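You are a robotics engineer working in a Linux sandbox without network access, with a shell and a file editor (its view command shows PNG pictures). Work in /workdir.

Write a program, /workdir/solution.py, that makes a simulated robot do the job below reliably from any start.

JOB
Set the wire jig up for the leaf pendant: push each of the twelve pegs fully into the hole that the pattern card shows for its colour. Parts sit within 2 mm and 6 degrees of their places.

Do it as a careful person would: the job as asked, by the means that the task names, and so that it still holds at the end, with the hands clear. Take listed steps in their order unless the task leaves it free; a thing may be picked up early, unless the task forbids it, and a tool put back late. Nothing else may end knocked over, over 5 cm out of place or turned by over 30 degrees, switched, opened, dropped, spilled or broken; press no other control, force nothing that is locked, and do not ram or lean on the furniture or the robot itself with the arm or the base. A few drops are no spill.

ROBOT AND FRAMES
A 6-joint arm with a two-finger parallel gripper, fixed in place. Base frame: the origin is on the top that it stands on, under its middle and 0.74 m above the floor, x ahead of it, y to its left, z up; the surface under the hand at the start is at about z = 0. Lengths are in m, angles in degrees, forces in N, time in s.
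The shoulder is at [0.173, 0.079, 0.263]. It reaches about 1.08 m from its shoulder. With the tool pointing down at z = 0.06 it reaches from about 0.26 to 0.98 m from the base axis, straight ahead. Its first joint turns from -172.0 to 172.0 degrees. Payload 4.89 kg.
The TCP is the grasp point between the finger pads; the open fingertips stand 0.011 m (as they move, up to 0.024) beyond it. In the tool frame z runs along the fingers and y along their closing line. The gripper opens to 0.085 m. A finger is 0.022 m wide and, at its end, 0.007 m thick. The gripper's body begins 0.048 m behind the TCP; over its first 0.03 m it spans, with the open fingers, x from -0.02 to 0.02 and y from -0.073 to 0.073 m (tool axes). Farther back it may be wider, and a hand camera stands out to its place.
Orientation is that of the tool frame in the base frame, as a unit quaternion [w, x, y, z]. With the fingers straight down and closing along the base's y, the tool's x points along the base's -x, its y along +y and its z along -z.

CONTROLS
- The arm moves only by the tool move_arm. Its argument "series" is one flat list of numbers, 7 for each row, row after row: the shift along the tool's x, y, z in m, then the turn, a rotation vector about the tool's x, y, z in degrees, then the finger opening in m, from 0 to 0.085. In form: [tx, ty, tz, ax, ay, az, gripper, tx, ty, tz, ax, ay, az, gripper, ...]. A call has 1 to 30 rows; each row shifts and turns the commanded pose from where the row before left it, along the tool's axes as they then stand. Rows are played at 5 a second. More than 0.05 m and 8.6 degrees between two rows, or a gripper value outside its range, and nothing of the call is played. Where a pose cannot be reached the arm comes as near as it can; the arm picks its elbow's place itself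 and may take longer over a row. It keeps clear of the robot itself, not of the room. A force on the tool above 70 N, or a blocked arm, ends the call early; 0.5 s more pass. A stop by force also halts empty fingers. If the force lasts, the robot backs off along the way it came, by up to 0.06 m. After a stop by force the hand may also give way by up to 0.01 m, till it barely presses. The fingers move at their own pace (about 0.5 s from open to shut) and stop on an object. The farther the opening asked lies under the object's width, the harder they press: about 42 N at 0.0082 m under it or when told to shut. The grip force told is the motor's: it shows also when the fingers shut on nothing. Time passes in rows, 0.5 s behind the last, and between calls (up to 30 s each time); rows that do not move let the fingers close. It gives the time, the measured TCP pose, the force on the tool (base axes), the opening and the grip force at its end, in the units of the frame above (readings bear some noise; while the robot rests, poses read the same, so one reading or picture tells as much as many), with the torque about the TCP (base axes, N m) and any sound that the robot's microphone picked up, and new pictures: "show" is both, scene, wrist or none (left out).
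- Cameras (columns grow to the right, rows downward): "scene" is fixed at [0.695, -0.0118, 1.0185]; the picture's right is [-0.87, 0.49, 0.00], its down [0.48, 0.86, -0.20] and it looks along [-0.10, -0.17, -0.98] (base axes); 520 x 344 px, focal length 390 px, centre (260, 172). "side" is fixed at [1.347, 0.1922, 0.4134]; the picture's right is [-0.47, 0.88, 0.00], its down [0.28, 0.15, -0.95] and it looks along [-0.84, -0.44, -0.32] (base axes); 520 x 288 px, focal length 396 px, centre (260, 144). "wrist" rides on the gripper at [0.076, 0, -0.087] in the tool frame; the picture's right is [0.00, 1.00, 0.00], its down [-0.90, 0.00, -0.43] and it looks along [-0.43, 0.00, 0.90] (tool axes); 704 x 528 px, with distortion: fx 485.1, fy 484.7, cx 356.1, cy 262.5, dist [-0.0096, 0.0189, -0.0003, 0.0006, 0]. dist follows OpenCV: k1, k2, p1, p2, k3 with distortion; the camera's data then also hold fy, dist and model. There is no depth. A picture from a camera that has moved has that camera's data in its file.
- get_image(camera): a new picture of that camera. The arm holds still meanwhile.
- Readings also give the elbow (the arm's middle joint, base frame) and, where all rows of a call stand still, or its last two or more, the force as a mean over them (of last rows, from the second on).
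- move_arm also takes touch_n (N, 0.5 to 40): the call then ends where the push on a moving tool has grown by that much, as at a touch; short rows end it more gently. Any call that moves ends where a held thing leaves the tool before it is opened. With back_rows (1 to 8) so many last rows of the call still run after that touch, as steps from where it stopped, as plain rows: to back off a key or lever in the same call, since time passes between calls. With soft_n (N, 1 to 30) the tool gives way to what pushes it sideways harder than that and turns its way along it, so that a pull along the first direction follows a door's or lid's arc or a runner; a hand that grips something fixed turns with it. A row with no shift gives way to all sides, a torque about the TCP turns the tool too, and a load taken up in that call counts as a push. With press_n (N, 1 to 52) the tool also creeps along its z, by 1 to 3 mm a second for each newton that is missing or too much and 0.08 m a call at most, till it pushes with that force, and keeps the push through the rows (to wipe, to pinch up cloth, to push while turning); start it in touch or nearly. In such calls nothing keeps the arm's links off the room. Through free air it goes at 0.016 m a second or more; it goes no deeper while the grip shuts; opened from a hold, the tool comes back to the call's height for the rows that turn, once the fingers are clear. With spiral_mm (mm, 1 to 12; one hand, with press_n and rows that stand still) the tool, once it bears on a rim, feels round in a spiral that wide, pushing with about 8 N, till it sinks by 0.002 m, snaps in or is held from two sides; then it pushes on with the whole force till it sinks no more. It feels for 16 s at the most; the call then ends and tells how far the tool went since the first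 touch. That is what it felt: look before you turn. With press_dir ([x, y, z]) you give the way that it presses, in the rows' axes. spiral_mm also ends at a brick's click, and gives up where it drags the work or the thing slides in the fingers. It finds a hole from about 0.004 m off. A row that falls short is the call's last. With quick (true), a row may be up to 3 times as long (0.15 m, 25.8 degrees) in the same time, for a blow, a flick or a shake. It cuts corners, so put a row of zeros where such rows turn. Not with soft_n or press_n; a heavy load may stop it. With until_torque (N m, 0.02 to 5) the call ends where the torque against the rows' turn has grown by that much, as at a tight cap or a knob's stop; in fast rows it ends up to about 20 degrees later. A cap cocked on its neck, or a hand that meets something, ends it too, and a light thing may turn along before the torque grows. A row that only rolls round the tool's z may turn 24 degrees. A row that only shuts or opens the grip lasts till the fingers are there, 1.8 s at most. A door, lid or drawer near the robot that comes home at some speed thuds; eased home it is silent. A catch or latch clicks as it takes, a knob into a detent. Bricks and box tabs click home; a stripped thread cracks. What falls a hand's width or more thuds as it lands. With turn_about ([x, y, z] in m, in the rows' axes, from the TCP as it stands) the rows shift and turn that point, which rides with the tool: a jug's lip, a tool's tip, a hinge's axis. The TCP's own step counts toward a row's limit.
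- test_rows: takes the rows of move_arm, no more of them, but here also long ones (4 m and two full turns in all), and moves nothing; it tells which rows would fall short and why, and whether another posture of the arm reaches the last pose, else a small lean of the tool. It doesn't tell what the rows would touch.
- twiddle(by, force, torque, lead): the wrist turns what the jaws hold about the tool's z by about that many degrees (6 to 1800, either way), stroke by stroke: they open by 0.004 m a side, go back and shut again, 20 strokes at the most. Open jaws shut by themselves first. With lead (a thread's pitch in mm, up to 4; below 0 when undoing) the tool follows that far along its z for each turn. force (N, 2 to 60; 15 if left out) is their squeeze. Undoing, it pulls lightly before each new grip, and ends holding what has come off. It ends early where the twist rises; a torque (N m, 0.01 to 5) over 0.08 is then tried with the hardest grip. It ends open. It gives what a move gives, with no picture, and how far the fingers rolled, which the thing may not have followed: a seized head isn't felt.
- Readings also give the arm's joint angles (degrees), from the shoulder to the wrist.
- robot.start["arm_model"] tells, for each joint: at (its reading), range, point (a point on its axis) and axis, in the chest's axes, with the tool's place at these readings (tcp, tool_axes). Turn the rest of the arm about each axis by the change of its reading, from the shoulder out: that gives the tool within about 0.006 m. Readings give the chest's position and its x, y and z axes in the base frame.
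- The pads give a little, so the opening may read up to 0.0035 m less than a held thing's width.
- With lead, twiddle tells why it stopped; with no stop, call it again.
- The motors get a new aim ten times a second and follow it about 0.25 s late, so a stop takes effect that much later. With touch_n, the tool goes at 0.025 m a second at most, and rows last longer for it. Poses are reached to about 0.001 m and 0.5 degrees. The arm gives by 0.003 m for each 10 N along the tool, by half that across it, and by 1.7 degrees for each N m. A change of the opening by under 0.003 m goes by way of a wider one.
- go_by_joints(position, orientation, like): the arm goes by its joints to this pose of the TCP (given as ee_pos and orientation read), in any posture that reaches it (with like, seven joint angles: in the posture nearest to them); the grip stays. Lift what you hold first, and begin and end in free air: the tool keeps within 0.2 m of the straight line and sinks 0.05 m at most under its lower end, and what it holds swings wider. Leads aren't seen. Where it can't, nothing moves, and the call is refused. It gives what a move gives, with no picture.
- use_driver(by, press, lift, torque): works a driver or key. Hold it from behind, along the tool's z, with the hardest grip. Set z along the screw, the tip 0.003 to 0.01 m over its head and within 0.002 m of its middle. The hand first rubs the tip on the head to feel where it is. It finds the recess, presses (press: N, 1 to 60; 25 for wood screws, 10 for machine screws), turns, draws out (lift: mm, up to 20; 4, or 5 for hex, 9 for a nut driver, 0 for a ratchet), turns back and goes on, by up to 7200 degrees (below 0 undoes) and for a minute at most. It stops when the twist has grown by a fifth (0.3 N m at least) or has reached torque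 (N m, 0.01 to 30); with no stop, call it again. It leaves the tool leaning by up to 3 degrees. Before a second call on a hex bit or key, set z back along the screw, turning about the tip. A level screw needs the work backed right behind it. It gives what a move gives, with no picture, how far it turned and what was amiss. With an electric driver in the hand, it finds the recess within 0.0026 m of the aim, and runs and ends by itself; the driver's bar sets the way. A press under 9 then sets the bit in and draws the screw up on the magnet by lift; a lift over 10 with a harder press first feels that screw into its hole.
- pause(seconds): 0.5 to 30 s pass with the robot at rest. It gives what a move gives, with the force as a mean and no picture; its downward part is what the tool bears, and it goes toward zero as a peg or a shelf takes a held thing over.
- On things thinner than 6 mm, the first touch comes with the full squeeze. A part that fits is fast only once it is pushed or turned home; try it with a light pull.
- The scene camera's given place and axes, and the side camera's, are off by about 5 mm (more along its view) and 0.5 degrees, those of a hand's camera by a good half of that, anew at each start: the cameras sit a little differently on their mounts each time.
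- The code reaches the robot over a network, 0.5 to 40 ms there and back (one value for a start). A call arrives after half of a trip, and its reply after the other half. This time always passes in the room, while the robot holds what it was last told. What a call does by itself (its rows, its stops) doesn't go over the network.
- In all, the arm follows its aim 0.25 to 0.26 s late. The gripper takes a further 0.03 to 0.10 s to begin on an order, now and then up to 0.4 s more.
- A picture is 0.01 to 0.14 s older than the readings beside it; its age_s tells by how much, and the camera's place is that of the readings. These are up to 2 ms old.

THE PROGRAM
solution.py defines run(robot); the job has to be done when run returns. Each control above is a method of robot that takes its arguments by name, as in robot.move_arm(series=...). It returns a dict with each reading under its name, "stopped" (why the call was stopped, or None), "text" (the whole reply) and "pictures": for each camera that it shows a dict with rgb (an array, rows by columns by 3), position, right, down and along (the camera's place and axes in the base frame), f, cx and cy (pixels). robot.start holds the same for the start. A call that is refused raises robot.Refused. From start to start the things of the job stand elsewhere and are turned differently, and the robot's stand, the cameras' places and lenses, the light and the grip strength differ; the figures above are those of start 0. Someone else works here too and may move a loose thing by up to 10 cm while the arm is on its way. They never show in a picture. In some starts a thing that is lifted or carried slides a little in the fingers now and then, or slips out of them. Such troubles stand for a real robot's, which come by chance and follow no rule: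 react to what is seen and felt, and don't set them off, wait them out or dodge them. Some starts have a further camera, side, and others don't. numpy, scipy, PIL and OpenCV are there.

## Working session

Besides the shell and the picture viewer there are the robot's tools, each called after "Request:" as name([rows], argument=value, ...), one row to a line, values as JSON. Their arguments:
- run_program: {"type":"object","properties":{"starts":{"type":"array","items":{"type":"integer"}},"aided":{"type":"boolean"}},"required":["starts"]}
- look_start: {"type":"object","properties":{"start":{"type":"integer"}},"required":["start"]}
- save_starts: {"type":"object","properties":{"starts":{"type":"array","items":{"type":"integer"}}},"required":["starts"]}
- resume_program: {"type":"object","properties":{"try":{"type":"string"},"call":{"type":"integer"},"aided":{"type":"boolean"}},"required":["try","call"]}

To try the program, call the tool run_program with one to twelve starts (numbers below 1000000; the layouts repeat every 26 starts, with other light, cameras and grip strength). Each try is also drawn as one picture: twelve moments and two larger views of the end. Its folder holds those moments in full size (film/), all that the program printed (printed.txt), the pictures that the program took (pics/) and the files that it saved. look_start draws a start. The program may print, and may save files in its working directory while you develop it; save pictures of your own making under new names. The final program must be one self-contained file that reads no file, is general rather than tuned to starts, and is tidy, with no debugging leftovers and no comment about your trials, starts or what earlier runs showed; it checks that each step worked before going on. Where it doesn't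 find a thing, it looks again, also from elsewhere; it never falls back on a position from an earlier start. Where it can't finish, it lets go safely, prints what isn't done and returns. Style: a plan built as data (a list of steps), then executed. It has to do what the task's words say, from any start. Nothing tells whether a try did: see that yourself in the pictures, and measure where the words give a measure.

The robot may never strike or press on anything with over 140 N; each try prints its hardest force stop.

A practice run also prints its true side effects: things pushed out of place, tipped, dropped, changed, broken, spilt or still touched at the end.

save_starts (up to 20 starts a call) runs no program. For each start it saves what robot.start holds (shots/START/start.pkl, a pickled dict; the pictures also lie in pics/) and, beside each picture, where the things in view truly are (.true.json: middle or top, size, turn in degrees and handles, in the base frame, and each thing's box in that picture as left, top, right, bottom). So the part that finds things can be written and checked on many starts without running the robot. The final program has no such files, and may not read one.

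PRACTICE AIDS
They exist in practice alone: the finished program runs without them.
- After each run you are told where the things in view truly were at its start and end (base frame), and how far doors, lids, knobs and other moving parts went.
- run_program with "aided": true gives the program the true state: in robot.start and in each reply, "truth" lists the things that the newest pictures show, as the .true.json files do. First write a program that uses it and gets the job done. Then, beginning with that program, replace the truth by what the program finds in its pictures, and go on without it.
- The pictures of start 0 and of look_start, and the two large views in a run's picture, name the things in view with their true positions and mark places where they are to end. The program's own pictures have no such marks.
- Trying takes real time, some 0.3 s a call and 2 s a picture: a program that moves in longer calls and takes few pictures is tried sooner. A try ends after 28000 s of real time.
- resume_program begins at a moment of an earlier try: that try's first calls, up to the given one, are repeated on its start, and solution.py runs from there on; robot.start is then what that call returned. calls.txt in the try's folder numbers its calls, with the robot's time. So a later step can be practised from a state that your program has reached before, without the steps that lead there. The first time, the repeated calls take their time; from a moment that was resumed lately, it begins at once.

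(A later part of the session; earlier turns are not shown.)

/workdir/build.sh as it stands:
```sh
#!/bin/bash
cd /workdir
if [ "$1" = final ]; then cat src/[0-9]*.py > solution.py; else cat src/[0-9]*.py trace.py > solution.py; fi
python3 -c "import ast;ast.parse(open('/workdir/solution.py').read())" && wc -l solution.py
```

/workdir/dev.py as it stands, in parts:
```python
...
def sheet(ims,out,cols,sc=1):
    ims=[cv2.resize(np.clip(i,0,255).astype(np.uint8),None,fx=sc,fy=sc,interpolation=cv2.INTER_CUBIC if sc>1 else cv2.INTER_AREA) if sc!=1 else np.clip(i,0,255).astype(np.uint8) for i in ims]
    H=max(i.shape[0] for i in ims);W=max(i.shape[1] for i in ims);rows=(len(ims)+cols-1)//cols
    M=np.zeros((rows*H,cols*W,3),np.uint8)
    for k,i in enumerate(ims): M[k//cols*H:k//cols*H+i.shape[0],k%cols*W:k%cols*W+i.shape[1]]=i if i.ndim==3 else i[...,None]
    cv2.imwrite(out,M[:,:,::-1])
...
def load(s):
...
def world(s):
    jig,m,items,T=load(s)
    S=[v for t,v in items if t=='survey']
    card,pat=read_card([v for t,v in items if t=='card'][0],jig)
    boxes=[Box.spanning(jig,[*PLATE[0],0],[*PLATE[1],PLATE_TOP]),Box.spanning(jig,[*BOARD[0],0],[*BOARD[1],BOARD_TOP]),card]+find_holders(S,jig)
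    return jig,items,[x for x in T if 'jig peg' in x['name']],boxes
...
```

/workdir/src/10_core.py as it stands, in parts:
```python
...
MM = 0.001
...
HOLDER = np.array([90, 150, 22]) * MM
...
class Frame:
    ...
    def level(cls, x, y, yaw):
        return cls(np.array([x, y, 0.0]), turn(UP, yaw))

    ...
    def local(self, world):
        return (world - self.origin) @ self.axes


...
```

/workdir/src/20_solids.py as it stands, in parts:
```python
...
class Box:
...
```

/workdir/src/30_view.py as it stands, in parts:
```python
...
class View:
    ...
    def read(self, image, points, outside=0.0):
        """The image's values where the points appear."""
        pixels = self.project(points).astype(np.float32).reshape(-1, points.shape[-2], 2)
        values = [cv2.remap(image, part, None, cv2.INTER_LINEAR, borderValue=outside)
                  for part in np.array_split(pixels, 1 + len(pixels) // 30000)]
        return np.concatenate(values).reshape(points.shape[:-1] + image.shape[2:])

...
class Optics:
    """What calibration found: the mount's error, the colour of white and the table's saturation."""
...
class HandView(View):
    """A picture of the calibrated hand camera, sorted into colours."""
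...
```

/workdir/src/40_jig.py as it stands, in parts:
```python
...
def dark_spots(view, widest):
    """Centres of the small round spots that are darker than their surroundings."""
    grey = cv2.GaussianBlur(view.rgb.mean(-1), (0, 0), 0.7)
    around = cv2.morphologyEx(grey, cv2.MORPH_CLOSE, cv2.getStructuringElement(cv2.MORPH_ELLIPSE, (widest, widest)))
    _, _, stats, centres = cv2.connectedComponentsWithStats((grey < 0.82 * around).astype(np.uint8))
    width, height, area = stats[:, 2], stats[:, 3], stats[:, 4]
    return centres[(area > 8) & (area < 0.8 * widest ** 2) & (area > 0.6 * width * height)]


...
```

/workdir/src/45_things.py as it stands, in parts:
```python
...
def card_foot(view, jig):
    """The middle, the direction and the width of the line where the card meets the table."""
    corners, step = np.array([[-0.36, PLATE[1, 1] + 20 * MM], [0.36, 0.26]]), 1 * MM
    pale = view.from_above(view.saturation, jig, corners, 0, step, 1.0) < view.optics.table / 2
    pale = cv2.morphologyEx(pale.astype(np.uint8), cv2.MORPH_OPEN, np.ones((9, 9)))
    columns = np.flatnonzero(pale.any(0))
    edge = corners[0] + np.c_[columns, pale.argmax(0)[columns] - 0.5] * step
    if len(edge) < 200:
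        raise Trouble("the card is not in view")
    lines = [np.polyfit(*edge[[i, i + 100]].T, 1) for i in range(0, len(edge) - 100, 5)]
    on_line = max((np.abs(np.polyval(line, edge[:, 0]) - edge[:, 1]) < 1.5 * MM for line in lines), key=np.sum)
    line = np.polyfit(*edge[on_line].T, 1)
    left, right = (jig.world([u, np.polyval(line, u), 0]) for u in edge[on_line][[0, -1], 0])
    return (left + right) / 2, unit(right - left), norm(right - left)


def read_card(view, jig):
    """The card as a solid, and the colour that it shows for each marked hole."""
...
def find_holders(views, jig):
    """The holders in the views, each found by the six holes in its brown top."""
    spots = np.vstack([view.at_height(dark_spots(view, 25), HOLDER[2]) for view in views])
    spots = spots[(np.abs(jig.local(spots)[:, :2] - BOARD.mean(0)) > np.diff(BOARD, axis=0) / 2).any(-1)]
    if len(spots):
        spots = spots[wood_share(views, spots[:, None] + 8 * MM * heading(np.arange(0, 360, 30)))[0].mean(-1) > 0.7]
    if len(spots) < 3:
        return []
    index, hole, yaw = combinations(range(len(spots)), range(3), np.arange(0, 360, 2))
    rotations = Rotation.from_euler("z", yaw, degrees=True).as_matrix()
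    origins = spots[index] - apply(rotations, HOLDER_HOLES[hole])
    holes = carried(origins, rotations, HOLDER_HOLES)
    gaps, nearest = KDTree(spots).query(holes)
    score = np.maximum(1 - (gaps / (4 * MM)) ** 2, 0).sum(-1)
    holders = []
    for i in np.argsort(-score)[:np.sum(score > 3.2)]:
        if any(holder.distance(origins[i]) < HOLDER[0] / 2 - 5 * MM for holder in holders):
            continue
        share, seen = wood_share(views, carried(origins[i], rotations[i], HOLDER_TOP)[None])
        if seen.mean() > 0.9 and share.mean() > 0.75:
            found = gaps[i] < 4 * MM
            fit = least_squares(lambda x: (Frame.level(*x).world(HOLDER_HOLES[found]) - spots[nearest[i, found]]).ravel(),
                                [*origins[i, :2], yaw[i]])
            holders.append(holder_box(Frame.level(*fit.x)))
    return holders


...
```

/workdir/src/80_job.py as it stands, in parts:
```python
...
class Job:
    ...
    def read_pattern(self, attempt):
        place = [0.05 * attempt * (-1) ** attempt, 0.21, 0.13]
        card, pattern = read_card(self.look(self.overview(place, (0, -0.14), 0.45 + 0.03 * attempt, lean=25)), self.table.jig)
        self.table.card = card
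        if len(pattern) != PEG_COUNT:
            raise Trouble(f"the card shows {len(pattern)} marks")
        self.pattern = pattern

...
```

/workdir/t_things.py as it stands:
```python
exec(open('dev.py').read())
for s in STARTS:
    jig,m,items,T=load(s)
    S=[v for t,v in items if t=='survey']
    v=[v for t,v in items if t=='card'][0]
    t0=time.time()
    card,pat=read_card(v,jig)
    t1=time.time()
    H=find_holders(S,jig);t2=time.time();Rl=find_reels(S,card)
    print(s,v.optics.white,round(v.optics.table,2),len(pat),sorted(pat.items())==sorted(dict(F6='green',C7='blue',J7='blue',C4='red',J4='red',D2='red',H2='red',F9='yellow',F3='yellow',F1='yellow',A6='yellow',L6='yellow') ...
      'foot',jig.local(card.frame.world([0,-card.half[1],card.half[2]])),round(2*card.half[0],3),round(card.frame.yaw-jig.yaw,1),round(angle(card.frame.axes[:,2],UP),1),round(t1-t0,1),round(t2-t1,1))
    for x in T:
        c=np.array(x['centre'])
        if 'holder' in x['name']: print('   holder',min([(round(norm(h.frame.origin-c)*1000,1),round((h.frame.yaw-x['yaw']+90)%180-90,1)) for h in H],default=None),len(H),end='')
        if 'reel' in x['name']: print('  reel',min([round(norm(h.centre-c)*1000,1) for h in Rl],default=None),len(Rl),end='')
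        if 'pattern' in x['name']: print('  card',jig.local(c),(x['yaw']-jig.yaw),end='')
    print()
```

Request:
run_program(starts=[0], aided=true)

```text
start 0: the program ran to its end; ended at 32 s after 15 calls; force stops 0; side effects: none; picture: runs/009_start0/film.png
truly, at the start (base frame, m): green jig peg middle [0.706, -0.387, 0.015], turned -1.0 degrees; blue jig peg middle [0.536, -0.382, 0.016], turned -160.0 degrees; blue jig peg middle [0.881, -0.202, 0.016], turned -94.0 degrees; red jig peg middle [0.911, -0.271, 0.016], turned -176.0 degrees; red jig peg middle [0.626, -0.389, 0.016], turned 138.0 degrees; red jig peg middle [0.348, -0.173, 0.016], turned 35.0 degrees; red jig peg middle [0.679, -0.128, 0.016], turned 138.0 degrees; yellow jig peg middle [0.534, -0.122, 0.016], turned -15.0 degrees; yellow jig peg middle [0.899, -0.371, 0.016], turned -98.0 degrees; yellow jig peg middle [0.302, -0.262, 0.016], turned 64.0 degrees; yellow jig peg middle [0.339, -0.233, 0.016], turned -37.0 degrees; pattern card middle [0.61, -0.524, 0.133], turned 180.0 degrees; peg holder middle [0.415, -0.255, 0.011], turned -180.0 degrees; green wire reel middle [0.21, -0.36, 0.015], turned -160.0 degrees; blue wire reel middle [0.21, -0.27, 0.015], turned 180.0 degrees; red wire reel middle [0.21, -0.18, 0.015], turned -140.0 degrees
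truly, at the end (base frame, m): green jig peg middle [0.706, -0.387, 0.015], turned -1.0 degrees; blue jig peg middle [0.536, -0.382, 0.016], turned -160.0 degrees; blue jig peg middle [0.881, -0.202, 0.016], turned -94.0 degrees; red jig peg middle [0.911, -0.271, 0.016], turned -176.0 degrees; red jig peg middle [0.626, -0.389, 0.016], turned 138.0 degrees; red jig peg middle [0.348, -0.173, 0.016], turned 35.0 degrees; red jig peg middle [0.679, -0.128, 0.016], turned 138.0 degrees; yellow jig peg middle [0.534, -0.122, 0.016], turned -15.0 degrees; yellow jig peg middle [0.899, -0.371, 0.016], turned -98.0 degrees; yellow jig peg middle [0.302, -0.262, 0.016], turned 64.0 degrees; yellow jig peg middle [0.339, -0.233, 0.016], turned -37.0 degrees
read pattern: the card's grid is not clear
read pattern: the card's grid is not clear
read pattern: the card's grid is not clear
read pattern: the card's grid is not clear
Not done: no peg is set, for the jig, the card or the table could not be made out.
```

```bash
cd /workdir; wc -l src/* trace.py; cat runs/009_start0/trace.txt | cut -c1-200; ls runs/009_start0/pics | head -30
cat >> dev.py <<'E'
from PIL import Image
class Run:
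    def __init__(s,name):
        s.dir=f'/workdir/runs/{name}';s.L=L=pickle.load(open(s.dir+'/log.pkl','rb'))
        s.jig=Frame.level(*L['jig'][0][:2],L['jig'][1]);s.opt=Optics(*L['optics'])
        s.boxes=[Box(Frame(o,a),h) for o,a,h in L['boxes']]
        s.files=dict(zip([n for n,m in L['meta'].items() if 'wrist' in m],[f for f in sorted(glob.glob(s.dir+'/pics/*_wrist.png'),key=lambda f:int(os.path.basename(f).split('_')[0])) if not f.endswith('/000_wrist.png')]))
    def view(s,n):
        p=dict(s.L['meta'][n]['wrist']);p['rgb']=np.array(Image.open(s.files[n]).convert('RGB'))
        return HandView(p,s.L['width'][n] or 0.085,s.opt)
E
```

```text
  181 src/10_core.py
  141 src/20_solids.py
  147 src/30_view.py
   87 src/40_jig.py
  100 src/45_things.py
  152 src/50_pegs.py
   63 src/55_table.py
  269 src/60_plan.py
   72 src/70_arm.py
  290 src/80_job.py
   53 src/90_run.py
   70 trace.py
 1625 total
locate_jig  0
  #1 t1 rows3  [ 477.3 -363.6  340.5] w85.1 F [-0.5, -0.8, -0.4]   
  #2 get_image
  #3 t5 rows16 {'show': 'wrist'} [ 689.2 -275.7  229.7] w85.1 F [-0.7, 0.3, -0.3]   
  #4 t9 rows14 {'show': 'wrist'} [ 605.1 -281.2  237.9] w85.1 F [0.6, 0.4, -0.5]   
  #5 t14 rows24 {'show': 'wrist'} [ 621.5 -281.1  238. ] w85.1 F [0.3, 0.3, 0.1]   
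  #6 t18 rows12 {'show': 'wrist'} [ 615.2 -228.9  231.5] w85.1 F [0.6, -0.6, 0.5]   
  #7 t19 rows5 {'show': 'wrist'} [ 538.  -274.4  230.6] w85.1 F [1.0, -0.1, -0.4]   
read_pattern  0
  #8 t22 rows7 {'show': 'wrist'} [ 606.8 -290.4  415.1] w85.1 F [-0.5, -0.2, 0.2]   
  TROUBLE the card's grid is not clear
recover 
  #9 t23 rows2  [ 606.7 -290.4  415. ] w85.1 F [-0.1, -0.2, 0.4]   
read_pattern  1
  #10 t24 rows4 {'show': 'wrist'} [ 656.3 -271.1  436.4] w85.1 F [0.2, -0.4, -0.2]   
  TROUBLE the card's grid is not clear
recover 
  #11 t26 rows2  [ 656.2 -271.1  436.4] w85.1 F [-0.4, -0.7, 1.0]   
read_pattern  2
  #12 t27 rows6 {'show': 'wrist'} [ 505.8 -249.9  459.9] w85.1 F [-0.8, 0.8, 0.0]   
  TROUBLE the card's grid is not clear
recover 
  #13 t29 rows2  [ 506.  -249.9  459.8] w85.1 F [0.6, 0.7, 0.3]   
read_pattern  3
  #14 t31 rows9 {'show': 'wrist'} [ 754.9 -231.1  482.7] w85.1 F [-0.5, -1.0, -0.2]   
  TROUBLE the card's grid is not clear
recover 
  #15 t32 rows2  [ 754.7 -231.2  482.8] w85.1 F [-0.1, 0.0, 0.6]   
jig [ 0.6056 -0.2803  0.    ] 179.98294528559342 Optics(mount=array([-0.0005,  0.0002, -0.0059,  0.0037,  0.0021, -0.0012]), white=array([1.0106, 1.0295, 0.9599], dtype=float32), table=np.float32(0.48
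000_scene.json
000_scene.png
000_side.json
000_side.png
000_wrist.json
000_wrist.png
002_scene.json
002_scene.png
003_wrist.json
003_wrist.png
004_wrist.json
004_wrist.png
006_wrist.json
006_wrist.png
008_wrist.json
008_wrist.png
009_wrist.json
009_wrist.png
010_wrist.json
010_wrist.png
013_wrist.json
013_wrist.png
015_wrist.json
015_wrist.png
018_wrist.json
018_wrist.png
```

```bash
cd /workdir; cat > t_c3.py <<'E'
exec(open('dev.py').read())
r=Run('009_start0')
ims=[]
for n in (8,10):
    v=r.view(n);im=v.rgb.astype(np.uint8).copy()
    for q in dark_spots(v,15): cv2.circle(im,(int(q[0]),int(q[1])),5,(255,0,255),1)
    ims.append(im);f=card_foot(v,r.jig);print(r.jig.local(f[0]),f[1:])
sheet(ims,'v/c3.png',2,1.2)
E
python3 t_c3.py
```

```text
[-0.074  0.15   0.   ] (array([-1.   ,  0.002,  0.   ]), np.float64(0.5600012413002557))
[-0.006  0.15   0.   ] (array([-1.,  0.,  0.]), np.float64(0.42300000023006507))
```

View /workdir/v/c3.png

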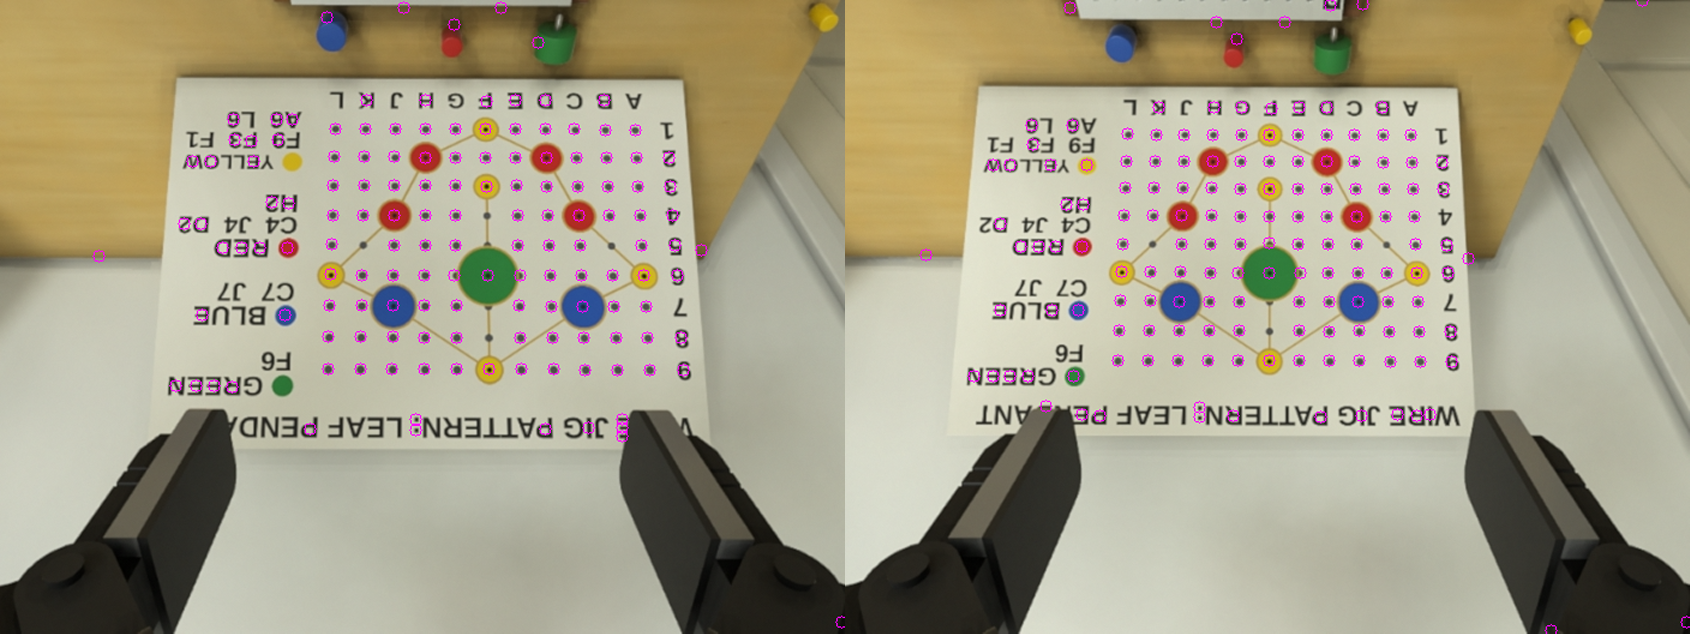

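```bash
cd /workdir; python3 - <<'E'
s=open('src/40_jig.py').read()
s=s.replace("(area > 8) & (area < 0.8 * widest ** 2) & (area > 0.6 * width * height)","(area > 8) & (np.maximum(width, height) < 0.75 * widest) & (area > 0.6 * width * height)")
open('src/40_jig.py','w').write(s)
s=open('src/45_things.py').read()
s=s.replace('''    line = np.polyfit(*edge[on_line].T, 1)
    left, right = (jig.world([u, np.polyval(line, u), 0]) for u in edge[on_line][[0, -1], 0])
''','''    edge = edge[on_line]
    edge = max(np.split(edge, 1 + np.flatnonzero(np.diff(edge[:, 0]) > 45 * MM)), key=len)
    line = np.polyfit(*edge.T, 1)
    left, right = (jig.world([u, np.polyval(line, u), 0]) for u in edge[[0, -1], 0])
''')
s=s.replace("dark_spots(view, 25), HOLDER[2]","dark_spots(view, 31), HOLDER[2]")
open('src/45_things.py','w').write(s)
s=open('src/80_job.py').read()
s=s.replace("(0, -0.14), 0.45 + 0.03 * attempt","(0, -0.16), 0.43 + 0.015 * attempt")
open('src/80_job.py','w').write(s)
E
cat > t_c3.py <<'E'
exec(open('dev.py').read())
r=Run('009_start0')
for n in (8,10,12,14):
    try: c,p=read_card(r.view(n),r.jig);print(c.half,p)
    except Trouble as e: print(e)
E
python3 t_c3.py; python3 t_things.py | grep foot | cut -c1-80; ./build.sh
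```

```text
[0.212 0.155 0.076] {'D2': 'red', 'H2': 'red', 'C4': 'red', 'J4': 'red', 'F6': 'green', 'C7': 'blue', 'J7': 'blue', 'F1': 'yellow', 'F3': 'yellow', 'A6': 'yellow', 'L6': 'yellow', 'F9': 'yellow'}
[0.212 0.155 0.076] {'D2': 'red', 'H2': 'red', 'C4': 'red', 'J4': 'red', 'F6': 'green', 'C7': 'blue', 'J7': 'blue', 'F1': 'yellow', 'F3': 'yellow', 'A6': 'yellow', 'L6': 'yellow', 'F9': 'yellow'}
[0.213 0.155 0.076] {'D2': 'red', 'H2': 'red', 'C4': 'red', 'J4': 'red', 'F6': 'green', 'C7': 'blue', 'J7': 'blue', 'F1': 'yellow', 'F3': 'yellow', 'A6': 'yellow', 'L6': 'yellow', 'F9': 'yellow'}
[0.211 0.155 0.076] {'D2': 'red', 'H2': 'red', 'C4': 'red', 'J4': 'red', 'F6': 'green', 'C7': 'blue', 'J7': 'blue', 'F1': 'yellow', 'F3': 'yellow', 'A6': 'yellow', 'L6': 'yellow', 'F9': 'yellow'}
2 [0.992 1.019 0.988] 0.45 12 True foot [-0.009  0.152  0.001] 0.426 1.2 59.5 0.
3 [1.017 1.002 0.982] 0.44 12 True foot [-0.     0.152  0.001] 0.426 -0.2 60.0 0
4 [1.02  1.006 0.975] 0.42 12 True foot [-0.007  0.143  0.001] 0.424 -2.0 60.0 0
6 [0.995 1.016 0.989] 0.46 12 True foot [-0.036  0.141  0.001] 0.427 3.0 60.0 0.
12 [1.032 1.01  0.958] 0.45 12 True foot [-0.007  0.141  0.001] 0.425 3.2 61.0 0
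16 [1.008 1.02  0.972] 0.45 12 True foot [0.004 0.145 0.001] 0.426 1.2 60.5 0.3 
22 [0.965 1.009 1.026] 0.44 12 True foot [0.035 0.132 0.001] 0.426 -0.2 59.5 0.3
25 [1.05  1.015 0.934] 0.46 12 True foot [-0.005  0.148  0.001] 0.426 -0.0 60.0 
1627 solution.py
```

Request:
run_program(starts=[0], aided=true)

```text
start 0: the program ran to its end; ended at 578 s after 262 calls; force stops 0; side effects: none; picture: runs/010_start0/film.png
truly, at the start (base frame, m): green jig peg middle [0.706, -0.387, 0.015], turned -1.0 degrees; blue jig peg middle [0.536, -0.382, 0.016], turned -160.0 degrees; blue jig peg middle [0.881, -0.202, 0.016], turned -94.0 degrees; red jig peg middle [0.911, -0.271, 0.016], turned -176.0 degrees; red jig peg middle [0.626, -0.389, 0.016], turned 138.0 degrees; red jig peg middle [0.348, -0.173, 0.016], turned 35.0 degrees; red jig peg middle [0.679, -0.128, 0.016], turned 138.0 degrees; yellow jig peg middle [0.534, -0.122, 0.016], turned -15.0 degrees; yellow jig peg middle [0.899, -0.371, 0.016], turned -98.0 degrees; yellow jig peg middle [0.302, -0.262, 0.016], turned 64.0 degrees; yellow jig peg middle [0.339, -0.233, 0.016], turned -37.0 degrees; pattern card middle [0.61, -0.524, 0.133], turned 180.0 degrees; peg holder middle [0.415, -0.255, 0.011], turned -180.0 degrees; green wire reel middle [0.21, -0.36, 0.015], turned -160.0 degrees; blue wire reel middle [0.21, -0.27, 0.015], turned 180.0 degrees; red wire reel middle [0.21, -0.18, 0.015], turned -140.0 degrees
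truly, at the end (base frame, m): green jig peg middle [0.605, -0.296, 0.032], turned 66.0 degrees; blue jig peg middle [0.557, -0.312, 0.032], turned 170.0 degrees; blue jig peg middle [0.653, -0.312, 0.032], turned -108.0 degrees; red jig peg middle [0.653, -0.264, 0.032], turned -93.0 degrees; red jig peg middle [0.557, -0.264, 0.032], turned 146.0 degrees; red jig peg middle [0.573, -0.232, 0.032], turned 51.0 degrees; red jig peg middle [0.637, -0.232, 0.032], turned 130.0 degrees; yellow jig peg middle [0.685, -0.296, 0.032], turned -97.0 degrees; yellow jig peg middle [0.525, -0.296, 0.032], turned 157.0 degrees; yellow jig peg middle [0.605, -0.248, 0.032], turned 169.0 degrees; yellow jig peg middle [0.605, -0.344, 0.032], turned 99.0 degrees; yellow jig peg middle [0.605, -0.216, 0.032], turned 37.0 degrees; peg holder middle [0.415, -0.255, 0.011], turned -180.0 degrees; peg holder middle [0.805, -0.255, 0.011], turned -180.0 degrees; pattern card middle [0.61, -0.524, 0.133], turned 180.0 degrees
set peg F3 yellow: the peg cannot be put in as it is held
set peg F9 yellow: the arm stopped: stopped in row 7: the held thing left the tool; the commanded pose is now the measured one
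set peg F9 yellow: the yellow peg is not where it was seen
All 12 pegs are home.
```

```bash
cd /workdir; ls; wc -l src/*.py; cat build.sh; cat trace.py; ls runs/010_start0
```

```text
all_truth.txt
ba0.py
base.py
build.sh
cal.pkl
chk.py
collect.py
dev.py
jigs.pkl
m2.py
mont.py
pics
probe.py
runs
shots
sil.py
solution.py
src
start0
t_board.py
t_c2.py
t_c3.py
t_cal.py
t_col.py
t_dbg.py
t_jig.py
t_look.py
t_look2.py
t_pegs.py
t_pegs2.py
t_plan.py
t_size.py
t_things.py
trace.py
v
  181 src/10_core.py
  141 src/20_solids.py
  147 src/30_view.py
   87 src/40_jig.py
  102 src/45_things.py
  152 src/50_pegs.py
   63 src/55_table.py
  269 src/60_plan.py
   72 src/70_arm.py
  290 src/80_job.py
   53 src/90_run.py
 1557 total
#!/bin/bash
cd /workdir
if [ "$1" = final ]; then cat src/[0-9]*.py > solution.py; else cat src/[0-9]*.py trace.py > solution.py; fi
python3 -c "import ast;ast.parse(open('/workdir/solution.py').read())" && wc -l solution.py


# ---- dev only
import pickle,time as _time
np.set_printoptions(suppress=True,linewidth=200,precision=4)
_T=dict(f=None,depth=0,n=0,log=[],truth={})
def _w(*a):
    print('  '*_T['depth']+' '.join(str(x) for x in a),file=_T['f'],flush=True)
def _fmt(x):
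    if isinstance(x,Peg): return f"<{x.colour} {(x.centre*1000).round(1)} ax{x.axis.round(2)} m{x.misfit:.2f} s{x.support:.1f}{'' if x.pin_known else ' PIN?'}>"
    if isinstance(x,Grasp): return f"<grasp lean {angle(x.pose[1][:,2],-UP):.0f} open {x.opening*1000:.0f} direct {x.direct} at {(x.pose[0]*1000).round(1)} {_fmt(x.held)}>"
    if isinstance(x,(list,tuple)): return '['+' '.join(map(_fmt,x))+']'
    if isinstance(x,View): return f"pic{getattr(x,'n','?')}"
    if isinstance(x,np.ndarray): return str((x*1000).round(1)) if x.ndim==1 else 'R'
    if isinstance(x,(Job,Planner,Table,Box,Frame)): return ''
    return str(x)
def _wrap(owner,name,args=True):
    f=owner[name] if isinstance(owner,dict) else getattr(owner,name)
    def g(*a,**k):
        t0=_time.process_time()
        if args: _w(name,*[_fmt(x) for x in a])
        _T['depth']+=1
        try: r=f(*a,**k)
        except Trouble as e:
            _w('TROUBLE',e);raise
        finally: _T['depth']-=1
        if r is not None: _w('=' if args else name+' =',_fmt(r),f'({_time.process_time()-t0:.1f}s)')
        return r
    if isinstance(owner,dict): owner[name]=g
    else: setattr(owner,name,g)
for _n in 'locate_jig read_pattern survey choose measure take set_down feel_for_hole insert push_on_top is_home set_peg inspect recover'.split(): _wrap(Job,_n)
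_wrap(Planner,'grasp',False);_wrap(globals(),'refit',False);_wrap(Table,'note_pegs',False)
_hv=HandView.__init__
def _hv2(self,picture,*a):
    _hv(self,picture,*a);self.n=picture.get('n')
HandView.__init__=_hv2
class _Robot:
    def __init__(s,r): s.r=r;s.start=r.start;s.Refused=r.Refused
    def _done(s,name,k,r):
        _T['n']+=1
        pics={c:p for c,p in (r.get('pictures') or {}).items()}
        for p in pics.values(): p['n']=_T['n']
        j=_T.get('job');extra=''
        if j and j.held and r.get('truth') and 'wrist' in pics:
            v=HandView(pics['wrist'],0,j.optics);c=j.held.placed_by(v.tool);mid=c.centre+5.5*MM*c.axis
            x=min([x for x in r['truth'] if c.colour+' jig' in x['name']],key=lambda x:norm(mid-x['centre']),default=None)
            if x: extra=f"TRUTH-held {((x['centre']-mid)*1000).round(1)} tool {((x['centre']-mid)@v.tool.axes*1000).round(1)} tilt {x['tilt']} vs {c.tilt:.0f}"
        if name=='move_arm':
            ser=np.reshape(k['series'],(-1,7))
            _w(f"#{_T['n']} t{r['t']:.0f} rows{len(ser)}",{a:b for a,b in k.items() if a not in('series','press_dir') and b!='none'} or '',(np.array(r['ee_pos'])*1000).round(1),f"w{r['grip_width']*1000:.1f}",'F',r['wrist_force'],r['stopped'] or '',r.get('sound') or '',extra)
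        else: _w(f"#{_T['n']} {name}")
        if pics: _T['log'].append((_T['n'],r))
        return r
    def move_arm(s,**k): return s._done('move_arm',k,s.r.move_arm(**k))
    def get_image(s,**k): return s._done('get_image',k,s.r.get_image(**k))
_ji=Job.__init__
def _ji2(self,r): _ji(self,r);_T['job']=self
Job.__init__=_ji2
_run=run
def run(robot):
    _T['f']=open('trace.txt','w')
    try: _run(_Robot(robot))
    finally:
        j=_T['job']
        if j.optics is not None:
            _w('jig',j.table.jig.origin,j.table.jig.yaw,j.optics)
            meta={n:{c:{a:b for a,b in p.items() if a!='rgb'} for c,p in r['pictures'].items()} for n,r in _T['log']}
            pickle.dump(dict(jig=(j.table.jig.origin,j.table.jig.yaw),optics=(j.optics.mount,j.optics.white,j.optics.table),meta=meta,
              width={n:r.get('grip_width') for n,r in _T['log']},truth={n:r.get('truth') for n,r in _T['log']},start={a:b for a,b in robot.start.items() if a!='pictures'},
              boxes=[(b.frame.origin,b.frame.axes,b.half) for b in j.table.boxes]),open('log.pkl','wb'))
calls.txt
film
film.png
log.pkl
pics
printed.txt
solution.py
trace.txt
```

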